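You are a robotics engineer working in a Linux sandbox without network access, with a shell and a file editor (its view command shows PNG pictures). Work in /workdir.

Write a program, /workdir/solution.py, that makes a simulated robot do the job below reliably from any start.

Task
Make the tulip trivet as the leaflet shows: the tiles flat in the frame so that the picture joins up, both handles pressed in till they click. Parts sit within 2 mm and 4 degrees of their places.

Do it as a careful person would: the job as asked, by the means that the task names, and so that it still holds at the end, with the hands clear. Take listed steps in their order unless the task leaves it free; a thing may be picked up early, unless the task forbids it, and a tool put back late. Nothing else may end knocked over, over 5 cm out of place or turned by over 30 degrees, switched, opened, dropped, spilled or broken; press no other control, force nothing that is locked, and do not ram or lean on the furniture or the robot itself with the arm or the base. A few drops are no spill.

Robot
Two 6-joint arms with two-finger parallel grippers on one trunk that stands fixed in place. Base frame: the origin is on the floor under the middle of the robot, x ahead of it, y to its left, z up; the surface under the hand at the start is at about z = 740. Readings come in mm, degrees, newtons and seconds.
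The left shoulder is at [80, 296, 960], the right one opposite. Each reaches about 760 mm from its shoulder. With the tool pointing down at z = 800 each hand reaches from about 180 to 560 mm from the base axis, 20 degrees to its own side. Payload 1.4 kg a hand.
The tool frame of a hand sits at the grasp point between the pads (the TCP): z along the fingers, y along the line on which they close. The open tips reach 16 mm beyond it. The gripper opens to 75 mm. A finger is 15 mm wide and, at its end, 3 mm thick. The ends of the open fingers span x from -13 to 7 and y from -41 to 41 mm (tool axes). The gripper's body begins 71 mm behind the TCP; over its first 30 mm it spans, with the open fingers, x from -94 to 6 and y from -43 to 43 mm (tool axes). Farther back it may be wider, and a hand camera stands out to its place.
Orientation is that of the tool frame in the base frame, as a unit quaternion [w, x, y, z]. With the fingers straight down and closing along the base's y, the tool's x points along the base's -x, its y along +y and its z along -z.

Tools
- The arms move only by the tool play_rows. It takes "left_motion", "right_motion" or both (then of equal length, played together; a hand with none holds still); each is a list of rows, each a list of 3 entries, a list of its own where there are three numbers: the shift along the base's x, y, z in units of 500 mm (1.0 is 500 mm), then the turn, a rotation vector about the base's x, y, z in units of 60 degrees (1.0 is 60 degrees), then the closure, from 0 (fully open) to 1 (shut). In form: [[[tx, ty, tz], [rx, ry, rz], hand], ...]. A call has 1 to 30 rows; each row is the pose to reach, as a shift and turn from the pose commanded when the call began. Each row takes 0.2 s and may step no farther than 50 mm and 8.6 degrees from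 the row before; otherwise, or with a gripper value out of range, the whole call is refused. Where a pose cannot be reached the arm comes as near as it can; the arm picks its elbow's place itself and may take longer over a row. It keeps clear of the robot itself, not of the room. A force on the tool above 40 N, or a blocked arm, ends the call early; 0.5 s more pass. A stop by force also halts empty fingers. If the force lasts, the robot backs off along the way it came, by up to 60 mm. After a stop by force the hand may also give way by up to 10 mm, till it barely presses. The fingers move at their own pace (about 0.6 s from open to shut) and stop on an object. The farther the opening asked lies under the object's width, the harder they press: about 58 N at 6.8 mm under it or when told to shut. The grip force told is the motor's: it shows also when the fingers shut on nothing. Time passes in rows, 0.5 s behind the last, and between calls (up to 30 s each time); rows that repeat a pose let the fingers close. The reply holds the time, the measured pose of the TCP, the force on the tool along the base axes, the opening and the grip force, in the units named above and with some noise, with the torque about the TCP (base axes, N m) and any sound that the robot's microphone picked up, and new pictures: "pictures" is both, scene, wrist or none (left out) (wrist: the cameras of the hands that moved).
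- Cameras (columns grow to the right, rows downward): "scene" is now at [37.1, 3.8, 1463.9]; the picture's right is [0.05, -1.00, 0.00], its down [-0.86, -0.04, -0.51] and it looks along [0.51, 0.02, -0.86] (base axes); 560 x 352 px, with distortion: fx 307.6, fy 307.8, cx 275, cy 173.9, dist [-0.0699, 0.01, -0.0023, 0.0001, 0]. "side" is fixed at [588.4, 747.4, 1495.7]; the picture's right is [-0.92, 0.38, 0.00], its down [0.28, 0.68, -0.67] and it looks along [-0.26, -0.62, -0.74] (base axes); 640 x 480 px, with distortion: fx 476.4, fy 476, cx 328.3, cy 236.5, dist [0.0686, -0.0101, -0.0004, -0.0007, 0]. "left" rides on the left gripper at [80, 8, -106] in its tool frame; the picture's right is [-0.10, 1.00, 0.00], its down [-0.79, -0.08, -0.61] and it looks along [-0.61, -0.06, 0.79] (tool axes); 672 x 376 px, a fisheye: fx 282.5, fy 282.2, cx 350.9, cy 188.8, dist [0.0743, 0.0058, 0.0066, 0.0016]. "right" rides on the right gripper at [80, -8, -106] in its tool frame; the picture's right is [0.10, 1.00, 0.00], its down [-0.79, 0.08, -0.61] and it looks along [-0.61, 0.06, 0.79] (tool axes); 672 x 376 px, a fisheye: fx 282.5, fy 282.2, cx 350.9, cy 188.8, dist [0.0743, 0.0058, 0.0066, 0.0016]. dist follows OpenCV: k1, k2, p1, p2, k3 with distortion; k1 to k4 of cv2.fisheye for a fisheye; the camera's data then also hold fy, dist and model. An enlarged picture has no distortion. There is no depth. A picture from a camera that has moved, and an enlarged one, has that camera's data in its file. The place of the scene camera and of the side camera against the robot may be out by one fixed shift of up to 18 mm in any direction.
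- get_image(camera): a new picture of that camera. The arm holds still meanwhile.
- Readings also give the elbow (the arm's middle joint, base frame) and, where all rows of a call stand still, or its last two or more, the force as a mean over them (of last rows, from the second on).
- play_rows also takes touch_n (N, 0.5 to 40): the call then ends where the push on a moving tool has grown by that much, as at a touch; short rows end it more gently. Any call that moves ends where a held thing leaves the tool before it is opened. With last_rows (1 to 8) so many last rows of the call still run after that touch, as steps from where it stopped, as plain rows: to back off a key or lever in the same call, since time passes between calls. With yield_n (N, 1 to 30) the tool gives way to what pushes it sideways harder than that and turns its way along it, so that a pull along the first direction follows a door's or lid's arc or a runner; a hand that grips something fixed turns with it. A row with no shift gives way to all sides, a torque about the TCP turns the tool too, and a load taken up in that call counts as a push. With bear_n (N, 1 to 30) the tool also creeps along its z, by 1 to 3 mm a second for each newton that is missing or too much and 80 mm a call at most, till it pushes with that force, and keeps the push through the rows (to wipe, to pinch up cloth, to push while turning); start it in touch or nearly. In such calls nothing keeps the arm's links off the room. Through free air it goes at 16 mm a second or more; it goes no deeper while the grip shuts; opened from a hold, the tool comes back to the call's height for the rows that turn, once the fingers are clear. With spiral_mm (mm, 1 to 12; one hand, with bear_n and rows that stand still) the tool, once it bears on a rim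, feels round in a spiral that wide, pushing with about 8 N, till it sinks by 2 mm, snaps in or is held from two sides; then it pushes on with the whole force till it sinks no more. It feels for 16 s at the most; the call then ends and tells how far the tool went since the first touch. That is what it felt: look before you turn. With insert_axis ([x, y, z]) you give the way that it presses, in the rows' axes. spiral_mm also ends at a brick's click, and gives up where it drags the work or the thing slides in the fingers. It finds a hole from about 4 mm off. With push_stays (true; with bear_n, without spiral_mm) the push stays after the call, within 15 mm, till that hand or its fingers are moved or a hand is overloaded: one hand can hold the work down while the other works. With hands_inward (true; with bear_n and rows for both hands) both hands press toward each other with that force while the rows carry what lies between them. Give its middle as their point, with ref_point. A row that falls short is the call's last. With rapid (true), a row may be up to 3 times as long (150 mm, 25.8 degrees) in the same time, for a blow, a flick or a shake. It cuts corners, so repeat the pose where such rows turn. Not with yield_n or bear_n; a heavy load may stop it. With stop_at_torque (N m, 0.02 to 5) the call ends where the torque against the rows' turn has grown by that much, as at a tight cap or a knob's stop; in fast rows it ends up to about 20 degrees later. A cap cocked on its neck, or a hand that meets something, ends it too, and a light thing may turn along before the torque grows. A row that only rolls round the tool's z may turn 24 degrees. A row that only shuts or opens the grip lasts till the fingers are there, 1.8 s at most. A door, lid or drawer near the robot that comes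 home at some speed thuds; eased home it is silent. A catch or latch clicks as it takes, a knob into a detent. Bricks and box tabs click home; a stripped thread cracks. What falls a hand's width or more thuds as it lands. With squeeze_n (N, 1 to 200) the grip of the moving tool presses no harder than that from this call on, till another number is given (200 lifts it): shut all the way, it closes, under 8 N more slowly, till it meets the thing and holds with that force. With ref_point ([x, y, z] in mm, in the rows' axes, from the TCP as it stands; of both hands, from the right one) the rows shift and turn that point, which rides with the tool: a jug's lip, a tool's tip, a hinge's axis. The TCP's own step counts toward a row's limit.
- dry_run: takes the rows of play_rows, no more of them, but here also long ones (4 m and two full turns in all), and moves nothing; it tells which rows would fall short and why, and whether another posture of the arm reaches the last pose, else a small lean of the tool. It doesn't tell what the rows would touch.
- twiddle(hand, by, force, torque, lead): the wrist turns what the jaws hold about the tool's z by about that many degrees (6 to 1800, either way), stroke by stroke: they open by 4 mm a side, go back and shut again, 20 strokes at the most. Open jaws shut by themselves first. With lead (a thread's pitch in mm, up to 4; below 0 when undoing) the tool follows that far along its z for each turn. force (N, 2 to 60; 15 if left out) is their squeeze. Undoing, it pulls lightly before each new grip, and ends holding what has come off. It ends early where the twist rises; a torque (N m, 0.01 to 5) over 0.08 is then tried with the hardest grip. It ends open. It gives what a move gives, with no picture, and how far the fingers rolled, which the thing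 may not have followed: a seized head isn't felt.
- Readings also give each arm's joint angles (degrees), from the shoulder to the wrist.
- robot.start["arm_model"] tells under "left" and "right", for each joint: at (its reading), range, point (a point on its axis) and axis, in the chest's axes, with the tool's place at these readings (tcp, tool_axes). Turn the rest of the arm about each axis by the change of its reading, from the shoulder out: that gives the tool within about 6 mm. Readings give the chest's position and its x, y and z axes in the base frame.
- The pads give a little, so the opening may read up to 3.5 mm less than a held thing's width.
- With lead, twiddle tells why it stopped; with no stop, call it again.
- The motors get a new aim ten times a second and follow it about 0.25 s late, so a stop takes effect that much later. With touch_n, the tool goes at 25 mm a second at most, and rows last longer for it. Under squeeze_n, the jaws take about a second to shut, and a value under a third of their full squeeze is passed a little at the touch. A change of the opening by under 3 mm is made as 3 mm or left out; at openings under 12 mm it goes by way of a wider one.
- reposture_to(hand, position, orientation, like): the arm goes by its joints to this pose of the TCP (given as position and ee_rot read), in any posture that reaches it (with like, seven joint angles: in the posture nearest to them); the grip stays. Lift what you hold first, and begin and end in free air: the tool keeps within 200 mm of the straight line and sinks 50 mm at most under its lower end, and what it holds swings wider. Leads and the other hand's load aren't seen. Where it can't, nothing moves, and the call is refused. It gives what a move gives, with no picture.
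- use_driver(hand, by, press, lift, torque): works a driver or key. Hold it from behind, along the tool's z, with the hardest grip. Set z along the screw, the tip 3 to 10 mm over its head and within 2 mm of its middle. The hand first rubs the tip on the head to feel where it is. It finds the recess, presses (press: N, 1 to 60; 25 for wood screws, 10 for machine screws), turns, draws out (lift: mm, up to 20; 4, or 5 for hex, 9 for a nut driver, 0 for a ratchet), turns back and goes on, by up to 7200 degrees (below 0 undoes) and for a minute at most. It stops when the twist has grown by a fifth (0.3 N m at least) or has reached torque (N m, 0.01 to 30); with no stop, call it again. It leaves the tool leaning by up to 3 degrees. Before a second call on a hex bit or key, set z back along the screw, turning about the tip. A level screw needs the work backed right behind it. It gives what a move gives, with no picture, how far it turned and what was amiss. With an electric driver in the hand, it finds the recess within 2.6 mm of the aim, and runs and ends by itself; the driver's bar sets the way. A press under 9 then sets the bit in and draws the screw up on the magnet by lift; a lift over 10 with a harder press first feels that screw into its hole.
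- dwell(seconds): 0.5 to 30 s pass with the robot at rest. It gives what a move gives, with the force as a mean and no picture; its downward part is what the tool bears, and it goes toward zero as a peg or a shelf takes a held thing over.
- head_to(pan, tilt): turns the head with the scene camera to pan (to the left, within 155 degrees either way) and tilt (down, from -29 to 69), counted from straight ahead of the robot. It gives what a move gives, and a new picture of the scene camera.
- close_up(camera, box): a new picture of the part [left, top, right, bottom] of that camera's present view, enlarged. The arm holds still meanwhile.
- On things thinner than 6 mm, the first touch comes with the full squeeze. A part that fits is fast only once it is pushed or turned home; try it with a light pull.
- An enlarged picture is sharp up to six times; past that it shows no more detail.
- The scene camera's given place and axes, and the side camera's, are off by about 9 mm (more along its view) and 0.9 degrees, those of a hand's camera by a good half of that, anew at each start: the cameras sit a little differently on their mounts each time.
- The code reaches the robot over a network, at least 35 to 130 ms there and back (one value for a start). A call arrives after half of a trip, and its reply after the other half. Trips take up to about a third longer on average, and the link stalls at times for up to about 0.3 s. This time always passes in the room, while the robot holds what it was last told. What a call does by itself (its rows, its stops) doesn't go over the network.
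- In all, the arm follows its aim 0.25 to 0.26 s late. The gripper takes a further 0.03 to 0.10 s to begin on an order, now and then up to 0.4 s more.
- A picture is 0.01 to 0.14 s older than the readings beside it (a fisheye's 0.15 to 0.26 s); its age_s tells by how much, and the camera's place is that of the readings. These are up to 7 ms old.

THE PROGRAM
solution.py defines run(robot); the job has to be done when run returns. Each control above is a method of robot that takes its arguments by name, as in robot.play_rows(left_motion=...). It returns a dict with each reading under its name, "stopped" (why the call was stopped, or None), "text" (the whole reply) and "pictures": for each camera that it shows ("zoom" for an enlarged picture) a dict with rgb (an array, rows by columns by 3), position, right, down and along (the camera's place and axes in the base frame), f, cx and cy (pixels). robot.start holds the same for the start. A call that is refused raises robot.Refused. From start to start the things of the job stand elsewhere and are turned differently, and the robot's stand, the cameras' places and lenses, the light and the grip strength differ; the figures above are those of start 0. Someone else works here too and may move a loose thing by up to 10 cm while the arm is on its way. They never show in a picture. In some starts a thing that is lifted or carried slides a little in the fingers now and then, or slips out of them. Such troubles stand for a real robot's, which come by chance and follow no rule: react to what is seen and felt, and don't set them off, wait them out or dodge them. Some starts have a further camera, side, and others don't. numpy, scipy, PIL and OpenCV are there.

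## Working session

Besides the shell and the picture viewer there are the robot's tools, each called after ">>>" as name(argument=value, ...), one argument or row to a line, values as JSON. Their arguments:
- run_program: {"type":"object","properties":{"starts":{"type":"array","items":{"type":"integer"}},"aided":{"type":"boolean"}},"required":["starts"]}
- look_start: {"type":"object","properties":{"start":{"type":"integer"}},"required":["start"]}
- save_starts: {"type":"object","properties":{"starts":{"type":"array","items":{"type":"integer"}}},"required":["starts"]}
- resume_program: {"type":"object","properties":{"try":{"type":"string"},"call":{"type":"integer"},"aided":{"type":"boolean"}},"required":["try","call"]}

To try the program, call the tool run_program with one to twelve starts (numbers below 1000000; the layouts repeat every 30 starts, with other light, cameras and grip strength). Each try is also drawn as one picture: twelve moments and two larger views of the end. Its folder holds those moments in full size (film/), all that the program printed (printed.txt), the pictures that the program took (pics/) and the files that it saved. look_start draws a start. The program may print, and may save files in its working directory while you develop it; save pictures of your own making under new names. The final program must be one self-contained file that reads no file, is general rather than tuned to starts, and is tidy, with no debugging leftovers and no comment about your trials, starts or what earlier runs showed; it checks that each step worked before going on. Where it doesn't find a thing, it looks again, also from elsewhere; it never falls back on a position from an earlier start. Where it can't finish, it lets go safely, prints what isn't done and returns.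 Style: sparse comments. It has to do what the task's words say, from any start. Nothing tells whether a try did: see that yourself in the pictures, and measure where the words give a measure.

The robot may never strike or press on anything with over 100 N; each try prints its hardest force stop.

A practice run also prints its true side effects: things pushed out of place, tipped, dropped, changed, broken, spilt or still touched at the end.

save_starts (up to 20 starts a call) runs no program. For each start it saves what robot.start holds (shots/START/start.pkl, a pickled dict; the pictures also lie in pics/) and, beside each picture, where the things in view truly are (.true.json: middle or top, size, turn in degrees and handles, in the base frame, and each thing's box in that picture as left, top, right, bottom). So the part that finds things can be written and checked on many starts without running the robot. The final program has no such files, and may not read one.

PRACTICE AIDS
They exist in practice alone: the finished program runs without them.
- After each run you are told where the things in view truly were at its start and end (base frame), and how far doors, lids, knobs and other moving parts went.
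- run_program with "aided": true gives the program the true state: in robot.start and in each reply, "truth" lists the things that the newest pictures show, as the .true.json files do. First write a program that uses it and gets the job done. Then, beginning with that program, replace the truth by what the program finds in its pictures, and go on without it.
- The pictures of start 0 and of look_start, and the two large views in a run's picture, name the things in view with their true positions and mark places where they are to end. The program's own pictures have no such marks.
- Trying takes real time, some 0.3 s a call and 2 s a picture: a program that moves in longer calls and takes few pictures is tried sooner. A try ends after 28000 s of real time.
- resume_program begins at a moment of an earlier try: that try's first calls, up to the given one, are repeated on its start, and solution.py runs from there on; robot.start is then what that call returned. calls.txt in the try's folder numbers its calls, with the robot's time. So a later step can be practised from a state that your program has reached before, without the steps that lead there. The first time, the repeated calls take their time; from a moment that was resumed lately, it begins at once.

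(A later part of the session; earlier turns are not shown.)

View /workdir/v/a.png

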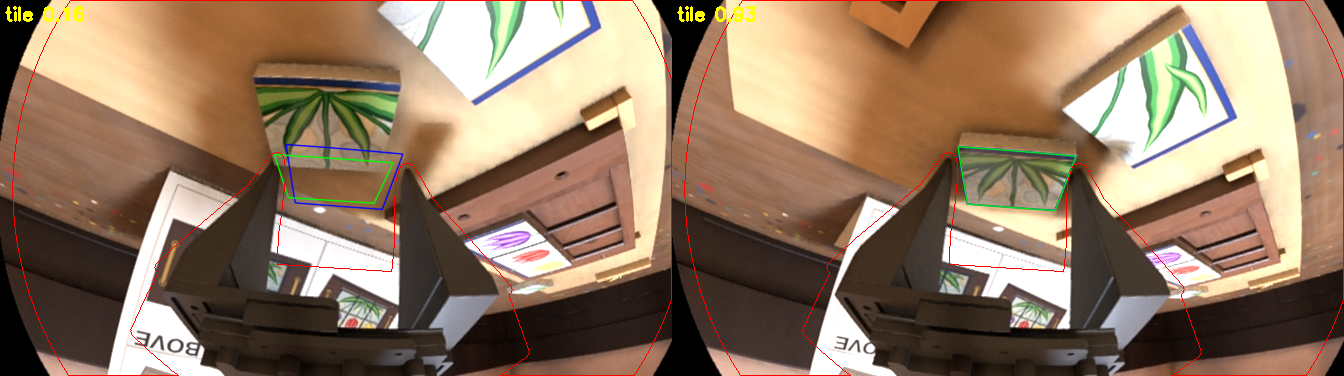

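```bash
cd /workdir; ls; wc -l src/*.py; cat mk.sh; cat src/base.py; cat src/motion.py
```

```text
__pycache__
dev.py
ed.py
finger.pkl
hT.pkl
kin0.py
lg.sh
mk.sh
mkpic.py
mont.py
parts.pkl
pics
runs
shots
sk.py
solution.py
src
src_024
start0
t_col.py
t_dim.py
t_em.py
t_f0.py
t_f1.py
t_f2.py
t_f3.py
t_fr.py
t_fr2.py
t_geo.py
t_h0.py
t_h1.py
t_h2.py
t_k2.py
t_k3.py
t_k4.py
t_kin.py
t_kp.py
t_lead.py
t_lf.py
t_mv.py
t_pc.py
t_ph.py
t_pk.py
t_pl.py
t_rand.py
t_rep.py
t_tile.py
t_tmpl.py
t_wr.py
tab.py
tmpl0.pkl
v
wr.pkl
   138 src/base.py
    35 src/dbg.py
    27 src/e1.py
     2 src/e10.py
    14 src/e11.py
    15 src/e12.py
    12 src/e13.py
    34 src/e2.py
    38 src/e3.py
    17 src/e4.py
    30 src/e5.py
    16 src/e6.py
    31 src/e7.py
    22 src/e8.py
    18 src/e9.py
   100 src/edges.py
    33 src/explore_lib.py
    79 src/gripper.py
   191 src/handle.py
   451 src/job.py
   140 src/kit.py
   217 src/motion.py
    83 src/motion_old.py
    80 src/picture.py
   268 src/plan.py
   259 src/rig.py
   105 src/site.py
   168 src/tile.py
    75 src/view.py
    37 src/x_lib.py
  2735 total
#!/bin/bash
# mk.sh [extra parts]: development build; mk.sh final: the tidy one
cd /workdir; P="base picture view edges kit tile gripper handle motion site plan rig job"
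if [ "$1" = final ]; then for f in $P; do cat src/$f.py; done | grep -v '#DBG' > solution.py
else for f in $P "$@" dbg; do cat src/$f.py; done > solution.py; fi
python3 -m py_compile solution.py
import base64
import functools
import itertools
from collections import namedtuple

import numpy as np
import cv2
from scipy.spatial.transform import Rotation
from scipy.spatial import cKDTree

HANDS = ('left', 'right')
UP = np.array([0.0, 0.0, 1.0])
DOWN = np.diag([-1.0, 1.0, -1.0])


class Setback(Exception):
    """A step did not go as planned; the job looks round again and goes on from there."""


# ---------------------------------------------------------------- geometry

def unit(v):
    v = np.asarray(v, float)
    return v / np.linalg.norm(v, axis=-1, keepdims=True)


def rot(vec):
    """Rotation matrix of a rotation vector in degrees."""
    return cv2.Rodrigues(np.radians(np.asarray(vec, float)))[0]


def rotvec(R):
    return np.degrees(Rotation.from_matrix(R[:3, :3]).as_rotvec())


def rx(a):
    return rot([a, 0, 0])


def ry(a):
    return rot([0, a, 0])


def rz(a):
    return rot([0, 0, a])


def pose(R=None, p=(0, 0, 0)):
    T = np.eye(4)
    if R is not None:
        T[:3, :3] = R
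    T[:3, 3] = p
    return T


def inv(T):
    return pose(T[:3, :3].T, -T[:3, :3].T @ T[:3, 3])


def apply(T, pts):
    return np.asarray(pts, float) @ T[:3, :3].T + T[:3, 3]


def shifted(T, d):
    return pose(T[:3, :3], T[:3, 3] + np.asarray(d, float))


def backed(T, distance):
    return shifted(T, -distance * T[:3, 2])


def nudged(T, x):
    """T shifted by x[:3] and turned by x[3:] about its own origin, in outer axes."""
    return pose(rot(x[3:6]) @ T[:3, :3], T[:3, 3] + x[:3])


def gap(A, B):
    """Shift and turn that lead from pose A to pose B."""
    return B[:3, 3] - A[:3, 3], rotvec(B[:3, :3] @ A[:3, :3].T)


def wrap(a):
    return (a + 180.0) % 360.0 - 180.0


def yaw_of(T):
    return np.degrees(np.arctan2(T[1, 0] - T[0, 1], T[0, 0] + T[1, 1]))


def tilt_of(T):
    return np.degrees(np.arccos(np.clip(T[2, 2], -1, 1)))


# ---------------------------------------------------------------- kinematics

UPPER_ARM, FOREARM, FOREARM_BEND = 264.0, np.hypot(245.0, 60.0), np.degrees(np.arctan2(60.0, 245.0))
WRIST_LINK, WRIST_POINT = 74.0, np.array([-44.0, 0.0, -166.3])
JOINT_LOW = np.array([-90.0, -60.0, 32.0, -78.0, -82.0, -117.0])
JOINT_HIGH = np.array([90.0, 110.0, 142.0, 86.0, 82.0, 117.0])


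def shoulder(hand):
    return np.array([60.0, 300.0 if hand == 'left' else -300.0, 960.0])


def arm_joints(hand, T):
    """Swing, shoulder, elbow, wrist pitch, wrist yaw and roll for a tool pose; None beyond reach."""
    w = apply(T, WRIST_POINT) - shoulder(hand)
    swing = np.degrees(np.arctan2(w[1], w[0]))
    R = rz(-swing) @ T[:3, :3]
    side = np.degrees(np.arcsin(np.clip(R[1, 2], -1, 1)))
    lean = np.arctan2(R[0, 2], -R[2, 2])
    r = np.hypot(w[0], w[1]) - 20.0 - WRIST_LINK * np.sin(lean)
    z = w[2] + WRIST_LINK * np.cos(lean)
    d = np.hypot(r, z)
    if not abs(UPPER_ARM - FOREARM) + 1 < d < UPPER_ARM + FOREARM + 15:
        return None
    d = min(d, UPPER_ARM + FOREARM - 0.01)
    inner = np.degrees(np.arccos((UPPER_ARM ** 2 + FOREARM ** 2 - d * d) / (2 * UPPER_ARM * FOREARM)))
    q2 = np.degrees(np.arctan2(r, z) - np.arccos((UPPER_ARM ** 2 + d * d - FOREARM ** 2) / (2 * UPPER_ARM * d)))
    q3 = 180.0 + FOREARM_BEND - inner
    q4 = 180.0 - np.degrees(lean) - q2 - q3
    M = (ry(-np.degrees(lean)) @ rx(side)).T @ R @ DOWN.T
    return np.array([swing, q2, q3, q4, side, np.degrees(np.arctan2(M[1, 0], M[0, 0]))])


def arm_pose(hand, q):
    lean = 180.0 - q[1] - q[2] - q[3]
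    a, b, c = np.radians([q[1], q[1] + q[2] - FOREARM_BEND, lean])
    r = 20.0 + UPPER_ARM * np.sin(a) + FOREARM * np.sin(b) + WRIST_LINK * np.sin(c)
    z = UPPER_ARM * np.cos(a) + FOREARM * np.cos(b) - WRIST_LINK * np.cos(c)
    R = rz(q[0]) @ ry(-lean) @ rx(q[4]) @ rz(q[5]) @ DOWN
    return pose(R, shoulder(hand) + rz(q[0]) @ [r, 0.0, z] - R @ WRIST_POINT)


def read_pose(reply, hand):
    w, x, y, z = reply[hand + '_ee_rot']
    return pose(Rotation.from_quat([x, y, z, w]).as_matrix(), reply[hand + '_position'])


# ---------------------------------------------------------------- one arm

# Every exact move ends with this turn of the joints, about 7 mm straight down, so that friction always acts one way.
APPROACH = np.array([0.8, 0.7, 0.5, -1.2, -1.5, 0.8])
# What is unknown of an arm: six joint offsets, a shift of its base, four joints' sag, and a local shift and turn.
ERROR_START = np.concatenate([np.zeros(9), [1.0, 0.4, 1.1, -0.5], np.zeros(6)])
ERROR_SIZE = np.array([1.2, 0.8, 1.0, 4.0, 2.5, 3.0, 20, 20, 15, 0.6, 0.5, 0.7, 0.6, 0.9, 0.9, 0.9, 0.3, 0.3, 0.3])
JOINT_STIFFNESS = np.array([80.0, 80.0, 80.0, 10.0, 10.0, 10.0])

# The front and top of the slab that the arms stand on, and balls (tool axes, radius) that must stay off it.
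SLAB = np.array([162.0, 851.0])
HAND_BALLS = np.array([[82, 10, -119, 30], [82, -10, -119, 30], [-77, 30, -64, 38], [-77, -30, -64, 38], [-10, 28, -46, 43], [-10, -28, -46, 43]])


def off_slab(T):
    d = apply(T, HAND_BALLS[:, :3])[:, ::2] - SLAB
    return (np.linalg.norm(np.maximum(d, 0), axis=1) + np.minimum(d.max(1), 0) - HAND_BALLS[:, 3]).min()


def slack(q):
    """How far each joint's command must lead it before it moves, in degrees."""
    reach = UPPER_ARM * np.sin(np.radians(q[1])) + 300.0
    return np.array([0.42, 0.1 + 0.0029 * reach, 0.9, 0.75, 0.7, 0.65])


def eased(length):
    """Shares of a way that is so many full rows long, with a soft start and a slow end."""
    n = 2
    while True:
        k = np.arange(n)
        steps = np.minimum(np.minimum(0.35 * (k + 1), 0.08 * 2.0 ** np.minimum(k[::-1], 9)), 1.0)
        if steps.sum() >= length:
            return np.cumsum(steps) / steps.sum()
        n += 1


def rows_between(A, B):
    shift, turn = gap(A, B)
    return max(np.linalg.norm(shift) / 36, np.linalg.norm(turn) / 6.5)


def line(A, B, pace=1.0):
    return [nudged(A, s * np.concatenate(gap(A, B))) for s in eased(rows_between(A, B) / pace)]


def paced(start, poses):
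    """The poses, with more put in wherever a step is too long for one row."""
    out = []
    for T in poses:
        n = int(rows_between(start, T) / 1.28) + 1
        out += [nudged(start, np.concatenate(gap(start, T)) * k / n) for k in range(1, n + 1)]
        start = T
    return out


class Arm:
    """One arm: its readings, its command, and a model of where its tool truly is."""

    def __init__(self, hand, reply):
        self.hand, self.base = hand, pose(None, [-500, 0, -BOARD_HEIGHT])
        self.closure, self.load, self.hold = 0.0, None, None
        self.parked = self.calibrated = self.adrift = self.sees_kit = False
        self.mishaps = []
        self.bias = np.array([0.0, -0.1, -0.2, 0.0, 0.0, 0.0])
        self.forget()
        self.note(reply)
        self.command, self.seen_at = self.read, self.q
        self.mount = inv(self.read) @ View(reply['pictures'][hand]).given

    def forget(self):
        self.errors, self.doubt = ERROR_START.copy(), np.diag(ERROR_SIZE ** 2)

    def note(self, reply):
        self.read = read_pose(reply, self.hand)
        q = arm_joints(self.hand, self.read)
        self.q = self.q if q is None else q
        self.opening = reply[self.hand + '_finger_gap']
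        self.force = np.array(reply[self.hand + '_ft_force'], float)

    @property
    def pose(self):
        return self.true_pose(self.q, self.errors)

    def likeness(self, q):
        return np.exp(-np.sum(((q - self.seen_at) / [25, 25, 25, 25, 25, 45]) ** 2))

    @staticmethod
    def bend(q, errors):
        sag = np.sin(np.radians([q[1], q[1] + q[2] - FOREARM_BEND, 180 - q[1] - q[2] - q[3], q[4]])) - [0.55, 0.9, 0.3, 0]
        return errors[:6] + np.concatenate([[0], errors[9:13] * sag, [0]])

    def true_pose(self, q, errors):
        T = self.base @ shifted(arm_pose(self.hand, q + self.bend(q, errors)), errors[6:9])
        return nudged(T, self.likeness(q) * errors[13:])

    def rough_aim(self, T):
        q = arm_joints(self.hand, shifted(inv(self.base) @ T, -self.errors[6:9]))
        return None if q is None else q - self.bend(q - self.errors[:6], self.errors)

    def aim(self, T):
        """The joint readings at which the tool truly has this pose."""
        q = self.rough_aim(T)
        return None if q is None else self.rough_aim(nudged(T, -self.likeness(q) * self.errors[13:]))

    def allowed(self, q):
        """Joint readings kept off the stops; an arm that would be stretched too far is drawn in."""
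        low, high = JOINT_LOW + np.maximum(-self.errors[:6], 0), JOINT_HIGH - np.maximum(self.errors[:6], 0)
        return np.clip(q + max(low[2] + 1 - q[2], 0) * np.array([0, -0.49, 1, -0.51, 0, 0]), low, high)

    def strain(self, T, spare=4.0):
        """Zero for an easy pose; more towards the joints' limits and the slab, or where a step went wrong; infinite beyond the limits."""
        q = self.rough_aim(T)
        q = self.aim(T) if q is not None and JOINT_LOW[2] < q[2] < 52 else q
        if q is None:
            return np.inf
        true = q + self.errors[:6]
        room = np.minimum(np.minimum(q, true) - JOINT_LOW, JOINT_HIGH - np.maximum(q, true))
        if T[0, 3] - self.base[0, 3] < 400:
            room = np.append(room, off_slab(arm_pose(self.hand, q)) / 2.2)
        if room.min() < spare:
            return np.inf
        return 2 * np.sum(np.maximum(1 - room / 22, 0) ** 2) + 0.6 * sum(np.exp(-np.sum((q - m) ** 2) / 400) for m in self.mishaps) ** 2

    def slopes(self, errors):
        T = self.true_pose(self.q, errors)
        return np.stack([np.concatenate(gap(T, self.true_pose(self.q, errors + d))) / 0.1 for d in 0.1 * np.eye(len(errors))], 1)

    def learn(self, T, stiffness):
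        """Kalman update from a sight of the tool's true pose."""
        keep = np.concatenate([np.ones(13), np.full(6, min(self.likeness(self.q), 0.9))])
        before = self.errors * keep
        sure = np.linalg.inv(self.doubt * np.outer(keep, keep) + np.diag((1 - keep ** 2) * ERROR_SIZE ** 2))
        W = np.linalg.inv(3 * np.linalg.inv(stiffness) + np.diag([0.15 ** 2] * 3 + [0.05 ** 2] * 3))
        self.seen_at, x = self.q, before
        for _ in range(3):
            J = self.slopes(x)
            self.doubt = np.linalg.inv(sure + J.T @ W @ J)
            x = x + self.doubt @ (J.T @ W @ np.concatenate(gap(self.true_pose(self.q, x), T)) + sure @ (before - x))
        self.errors = x

    def before(self, goal):
        """Where the approach to a pose begins."""
        q = self.aim(goal)
        if q is None:
            raise Setback('a pose is out of reach')
        return self.true_pose(q - APPROACH, self.errors)

    def arc(self, A, B, tuck):
        """Poses by share of the way: round the shoulder, drawn in by tuck; by the joints where tuck is None."""
        qa, qb = self.aim(A), self.aim(B)
        if qa is None or qb is None:
            return None
        if tuck is None:
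            return lambda s: pose((T := self.true_pose(qa + s * (qb - qa), self.errors))[:3, :3],
                                  [T[0, 3], T[1, 3], max(T[2, 3], A[2, 3] + s * (B[2, 3] - A[2, 3]))])
        pivot = complex(*apply(self.base, shoulder(self.hand))[:2])
        a, b = complex(*A[:2, 3]) - pivot, complex(*B[:2, 3]) - pivot
        spin = qb[0] + qb[5] - qa[0] - qa[5]
        twist = spin + wrap(yaw_of(B @ inv(A)) - spin)
        rest = rotvec(rz(-twist) @ B[:3, :3] @ A[:3, :3].T)

        def at(s):
            r = abs(a) + s * (abs(b) - abs(a)) - tuck * np.sin(np.pi * s)
            p = pivot + r * np.exp(1j * (np.angle(a) + s * np.angle(b / a)))
            return pose(rz(s * twist) @ rot(s * rest) @ A[:3, :3], [p.real, p.imag, A[2, 3] + s * (B[2, 3] - A[2, 3])])
        return at

    def commands(self, way, goal=None):
        """Poses to command so that the joints, each led by its friction, follow a way and then approach a goal."""
        way = [self.allowed(q) for q in map(self.aim, way) if q is not None]
        held_at = arm_joints(self.hand, self.command)
        lead = np.zeros(6) if held_at is None else held_at - self.q
        mark, heading, aims = self.q, np.zeros(6), []
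        for k, q in enumerate(way):
            ahead = way[min(k + 1, len(way) - 1)]
            moving = np.abs(ahead - mark) > 0.03
            heading, mark = np.where(moving, np.sign(ahead - mark), heading), np.where(moving, ahead, mark)
            want = np.where(heading != 0, heading * slack(q) + self.bias, lead)
            if k == 0:
                aims.append(self.q + lead + 0.6 * (want - lead))
            lead = want
            aims.append(q + lead)
        if goal is not None:
            q = self.allowed(self.aim(goal))
            want = np.sign(APPROACH) * slack(q) + self.bias
            aims += [aims[-1]] + [q - APPROACH + lead + s * (want - lead) for s in (0.5, 0.9)]
            aims += [q - (1 - s) * APPROACH + want for s in (0.17, 0.34, 0.51, 0.68, 0.85, 1.0)]
        return [arm_pose(self.hand, q) for q in aims + aims[-1:]]

    def arrived(self, goal):
        """Learns from what an approach fell short by, or, after a stop, what the command must be."""
        miss = self.allowed(self.aim(goal)) - self.q
        if self.adrift:
            self.command = arm_pose(self.hand, self.q + np.sign(APPROACH) * slack(self.q) + self.bias)
        elif np.abs(miss).max() < 2.5:
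            self.bias = np.clip(self.bias + 0.4 * miss, -2.0, 2.0)
        self.adrift = False

    def bearing(self, command, force):
        """The command, changed so that the soft joints push the load or the fingertips with this force."""
        q, point = arm_joints(self.hand, command), self.hold[:3, 3] if self.load else PAD
        levers = np.array([apply(arm_pose(self.hand, q + d), point) - apply(command, point) for d in 0.1 * np.eye(6)]) / np.radians(0.1)
        return arm_pose(self.hand, q + np.degrees(levers @ (force @ self.base[:3, :3]) / 1000 / JOINT_STIFFNESS))

    def links(self, T):
        """Points along the arm from the elbow to the gripper's body."""
        q = self.rough_aim(T)
        a, b = np.radians([q[1], q[1] + q[2] - FOREARM_BEND])
        elbow = np.array([20.0, 0, 0]) + UPPER_ARM * np.array([np.sin(a), 0, np.cos(a)])
        joints = shoulder(self.hand) + [elbow, elbow + FOREARM * np.array([np.sin(b), 0, np.cos(b)])] @ rz(-q[0])
        joints = np.concatenate([apply(self.base, joints), apply(T, [WRIST_POINT, [-44, 0, -100]])])
        return np.linspace(joints[:-1], joints[1:], 8).reshape(-1, 3)

    def rows(self, poses):
        return [[list(d / 500), list(w / 60), self.closure] for d, w in (gap(self.command, T) for T in poses)]
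```

```bash
cd /workdir; cat src/rig.py
```

```text
# ---------------------------------------------------------------- the robot: moving and looking

def locate_kit(view, pivot, shift, turn, K=np.eye(4)):
    """Fits the kit in a hand camera's view that may be out by so many mm and degrees; (pose, share, stiffness)."""
    wide = (30, 20, 12, 8, 5, 3, 2, 1.5)

    def better(best, start, reaches):
        return max(best, fit_kit([view], start, reaches, (K, stiffness_of(shift, turn)), pivot), key=lambda fit: fit[1])

    best = better((K, -1.0, None), K, wide[5:])
    if shift < 1:
        return better(best, K, wide[4:])
    best = better(best, K, wide[3:] if shift < 8 else wide)
    for d in [np.zeros(3)] + list(ring(8) * (3 * shift if shift < 8 else 38)):
        if best[1] < 0.6:
            best = better(best, shifted(K, d), wide[1:])
    rough = best[0]
    for d in ring(6) * 3.0:
        if best[1] < 0.88:
            best = better(best, shifted(rough, d), wide[5:])
    return best


def tile_marks(view, names):
    """Where a view shows seated tiles: (their seats' middle, the shift from there), or None."""
    marks = []
    for name in names:
        T = seat_of(name)
        if np.linalg.norm(T[:3, 3] - view.T[:3, 3]) < 230 and view.sees(view.project(TILE_SKIN[::40], T)).mean() > 0.55:
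            M, alike = fit_tile(view, name, T, sure=(5.0, 1.5))
            if alike > 0.8:
                marks.append([T[:3, 3], M[:3, 3] - T[:3, 3]])
    return np.mean(marks, 0) if marks else None


def hide_part(view, name, T):
    if name in TILES:
        hide(view, apply(T, box_corners((-TILE_HALF, -TILE_HALF, -TILE_THICK), (TILE_HALF, TILE_HALF, 0))))
    elif name in HANDLES:
        for corners in [box_corners((-36, -4, -14), (36, 4, 4))] + [box_corners(c - [7, 7, 10], c + [7, 7, 16]) for c in COLLARS]:
            hide(view, apply(T, corners))


def near(A, B, across, upward):
    shift, turn = gap(A, B)
    return np.abs(shift[:2]).max() + 0.3 * abs(turn[2]) < across and abs(shift[2]) < upward


def fills(name, opening):
    """Whether fingers that are shut this far can have that part between them."""
    return 49 < opening < 54.8 if name in TILES else 2.5 < opening < 11


class Rig:
    """Both arms, the cameras, and where each part was last seen."""

    def __init__(self, robot):
        self.robot = robot
        self.arms = [Arm(hand, robot.start) for hand in HANDS]
        self.parts, self.done = {}, set()
        self.reply, self.heard = robot.start, ''

    def other(self, arm):
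        return self.arms[1 - self.arms.index(arm)]

    def play(self, ways, **options):
        """Plays {arm: commanded poses}; a stop or a lost load is a setback."""
        while any(ways.values()):
            ways = {arm: paced(arm.command, poses or [arm.command]) for arm, poses in ways.items()}
            count = max(map(len, ways.values()))
            size = -(-count // -(-count // 30))
            now = {arm: (poses + poses[-1:] * count)[:size] for arm, poses in ways.items()}
            ways = {arm: poses[size:] for arm, poses in ways.items()}
            self.reply = self.robot.play_rows(pictures='none', **{arm.hand + '_motion': arm.rows(now[arm]) for arm in now}, **options)
            self.heard += str(self.reply.get('heard', ''))
            for arm in self.arms:
                arm.note(self.reply)
            for arm, poses in now.items():
                short = arm.hand + ' hand out of reach' in self.reply['text']
                lost = self.reply['stopped'] or short and np.linalg.norm(gap(arm.read, poses[-1])[0]) > 25
                arm.command, arm.adrift = arm.read if lost else poses[-1], bool(arm.adrift or short or lost)
            for arm in self.arms:
                if arm.load:
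                    self.parts[arm.load] = arm.pose @ arm.hold
                    if not fills(arm.load, arm.opening):
                        name, arm.load = arm.load, None
                        raise Setback('the %s slipped out' % name)
            if self.reply['stopped']:
                raise Setback(self.reply['stopped'])

    def follow(self, arm, way, goal=None):
        arm.parked = False
        self.play({arm: arm.commands(way, goal)})
        if goal is not None:
            shift, turn = gap(goal, arm.pose)
            log('  go', arm.hand, shift, turn, arm.bias, arm.adrift)  #DBG
            if not arm.adrift and (np.linalg.norm(shift) > 18 or np.linalg.norm(turn) > 7):
                arm.adrift = True
                raise Setback('something holds the %s hand up' % arm.hand)
            arm.arrived(goal)

    def reach(self, arm, goal, within=None, tries=1):
        """A short straight move that ends exactly; it is repeated till the hold's middle is so near, across and upward."""
        middle = arm.hold if arm.load else pose(None, PAD)
        for k in range(tries):
            self.follow(arm, line(arm.pose, arm.before(goal), 0.5), goal)
            if within is None or near(goal @ middle, arm.pose @ middle, *np.multiply(within, 1 + k / tries)):
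                break

    def glide(self, arm, goal, pace=0.4):
        self.follow(arm, line(arm.pose, goal, pace))

    def route(self, arm, end, margin=20.0):
        """A way to a pose that passes over everything, and no higher than it has to."""
        heights, = relief(self.parts, arm.load, 10)
        skin = gripper_skin(max(arm.opening, 75 * (1 - arm.closure)))
        if arm.load:
            skin = np.concatenate([skin, apply(arm.hold, skin_of(arm.load)[::7])])
        start, shares, best = arm.pose, np.linspace(0, 1, 31), (np.inf, None)
        for tuck, cost in ((0, 0), (40, 8), (80, 16), (130, 24), (None, 60)):
            at = arm.arc(start, end, tuck)
            if at is None or cost > best[0]:
                break
            lacks = [(margin - clearance(heights, T, skin), T[2, 3]) for T in map(at, shares)]
            level = max([z + lack for lack, z in lacks if lack > 0], default=TABLE)
            A, B = (shifted(T, max(level - T[2, 3], 0) * UP) for T in (start, end))
            cost += max(A[2, 3] - start[2, 3], B[2, 3] - end[2, 3])
            at = arm.arc(A, B, tuck)
            if at and cost < best[0] and (tuck is None or all(arm.strain(at(s), -1.0) < np.inf for s in shares[2:-2])):
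                best = (cost, (A, B, at))
        if best[1] is None:
            arm.mishaps += [q for q in [arm.aim(end)] * 2 if q is not None]
            raise Setback('no way leads there')
        A, B, at = best[1]
        marks = [at(s) for s in shares]
        way = [at(s) for s in eased(30 * max(map(rows_between, marks, marks[1:])))]
        return (line(start, A, 0.5) if A[2, 3] > start[2, 3] else []) + way + (line(B, end, 0.5) if B[2, 3] > end[2, 3] else [])

    def travel(self, arm, goal):
        self.follow(arm, self.route(arm, arm.before(goal)), goal)
        if np.linalg.norm(gap(goal, arm.pose)[0]) > 5:
            self.reach(arm, goal)

    def park(self, *arms):
        ways = {}
        for arm in arms:
            if not arm.parked:
                side = 1 if arm.hand == 'left' else -1
                end = arm.true_pose(arm_joints(arm.hand, pose(rz(40 * side) @ DOWN, [215, 490 * side, 1000])), arm.errors)
                ways[arm] = arm.commands(self.route(arm, end, 30.0))
        if ways:
            self.play(ways)
        for arm in arms:
            arm.parked = True

    def grip(self, arm, opening, **options):
        arm.closure = 1 - opening / 75
        self.play({arm: [arm.command] * 2}, **options)

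    def lift(self, arm, height):
        self.glide(arm, shifted(arm.pose, height * (UP if arm.load else way_out(arm.pose))))

    def hand_view(self, arm, box=None):
        if box is None:
            picture = self.robot.get_image(camera=arm.hand)['pictures'][arm.hand]
        else:
            picture = self.robot.close_up(camera=arm.hand, box=[int(v) for v in box])['pictures']['zoom']
        view = View(picture, arm.pose @ arm.mount)
        hide_own_gripper(view, arm.pose, arm.opening)
        other = self.other(arm)
        if not other.parked:
            hide_gripper(view, other.pose, other.opening)
            hide(view, apply(other.pose, box_corners((-100, -55, -230), (20, 55, -60))))
        return view

    def look(self, arm, shift=4.0, turn=2.0, view=None):
        """A picture from the hand; where it shows the kit, that corrects the arm's model."""
        view = view or self.hand_view(arm)
        bare = view.mask
        for name in self.parts:
            if name not in TILES or name not in self.done:
                hide_part(view, name, self.parts[name])
        marks = tile_marks(view, [name for name in TILES if name in self.done]) if shift < 8 else None
        for name in self.done:
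            hide_part(view, name, self.parts[name])
        if marks is None:
            K, share, stiffness = locate_kit(view, arm.pose[:3, 3], shift, turn)
        else:
            K, share, stiffness = locate_kit(view, marks[0], 0.4, turn, pose(None, marks[1]))
            lever = np.eye(6)
            lever[:3, 3:] = np.cross(np.radians(np.eye(3)), marks[0] - arm.pose[:3, 3]).T
            stiffness = lever.T @ stiffness @ lever
        log('  kit', arm.hand, share, gap(arm.pose, inv(K) @ arm.pose), np.sqrt(np.diag(np.linalg.pinv(stiffness))))  #DBG
        keep('kit', view, K=K, share=share, arm=arm, parts=self.parts)  #DBG
        arm.sees_kit = share > 0.55
        if arm.sees_kit:
            arm.learn(inv(K) @ arm.pose, stiffness)
        view.T, view.mask = arm.pose @ arm.mount, bare
        return view

    def head_views(self, pan, tilt):
        """A whole view and three enlarged ones, placed by the kit; and the robot's base in the kit's axes."""
        whole = View(self.robot.head_to(pan=pan, tilt=tilt)['pictures']['scene'])
        K = search_kit(whole)
        K, share, _ = fit_kit([whole], K, (8, 4, 2))
        if share < 0.5:
            return [], None
        views = [whole]
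        for y in (-310, 0, 310):
            uv = whole.project(box_corners((-230 if y == 0 else -190, y - 205, 0), (160, y + 205, 0)), K)
            box = np.clip([*uv.min(0), *uv.max(0)], 0, [whole.w, whole.h] * 2).astype(int)
            if min(box[2:] - box[:2]) > 40:
                views.append(View(self.robot.close_up(camera='scene', box=box.tolist())['pictures']['zoom'], whole.T))
        K, share, _ = fit_kit(views, K, (4, 2, 2))
        eye, sight = whole.T[:3, 3], K[:3, 3] - whole.T[:3, 3]
        for view in views:
            view.T = inv(K) @ view.T
        return views, inv(pose(rz(yaw_of(K)), eye + sight * (BOARD_HEIGHT - eye[2]) / sight[2]))

    def calibrate(self, arm):
        """Finds the hand camera's mount from the fingers, and the arm's errors from three sights of the kit."""
        if arm.calibrated:
            return
        self.park(self.other(arm))
        side = 1 if arm.hand == 'left' else -1
        pivot = apply(arm.base, shoulder(arm.hand))
        mounts, sights, nominal = [], 0, arm.mount
        for x, y, z, yaw, lean, opening in ((-85, 205, 115, -12, 5, 60), (-150, 60, 120, 15, 0, 36), (-70, 110, 105, -70, 18, 75),
                                            (-120, 130, 130, -35, 10, 50), (-110, 170, 120, -20, 10, 68), (-130, 90, 140, -45, 15, 42)):
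            goal = pose(rz(side * yaw) @ ry(-lean) @ DOWN, [x, side * y, z])
            for _ in range(12):
                if arm.strain(goal, 12.0) < np.inf:
                    break
                goal = shifted(goal, 12 * unit((pivot - goal[:3, 3]) * [1, 1, 0]))
            arm.closure = 1 - opening / 75
            self.travel(arm, goal)
            view = self.hand_view(arm)
            if not mounts or max(share for _, share in mounts) < 0.6:
                middle, half = view.c + np.array([0.03, 0.11]) * view.f, 0.46 * view.f
                zoom = self.hand_view(arm, np.clip([*(middle - half), *(middle + half)], 0, [view.w, view.h] * 2))
                zoom.mask = None
                mounts.append(fit_fingers([(zoom, arm.opening)], nominal))
                log('  mount', arm.hand, mounts[-1][1], gap(nominal, mounts[-1][0]))  #DBG
                keep('fingers', zoom, mount=mounts[-1][0], nominal=nominal, arm=arm)  #DBG
                if mounts[-1][1] >= max(share for _, share in mounts):
                    arm.mount, sights = mounts[-1][0], 0
                    arm.forget()
                view.T = arm.pose @ arm.mount
                hide_own_gripper(view, arm.pose, arm.opening)
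            self.look(arm, *((10.0, 4.0) if sights else (20.0, 5.0)), view)
            sights += arm.sees_kit
            if sights == 3:
                break
        log('  errors', arm.hand, arm.errors)  #DBG
        if not sights:
            raise Setback('the %s hand does not find the kit' % arm.hand)
        arm.calibrated = True
```

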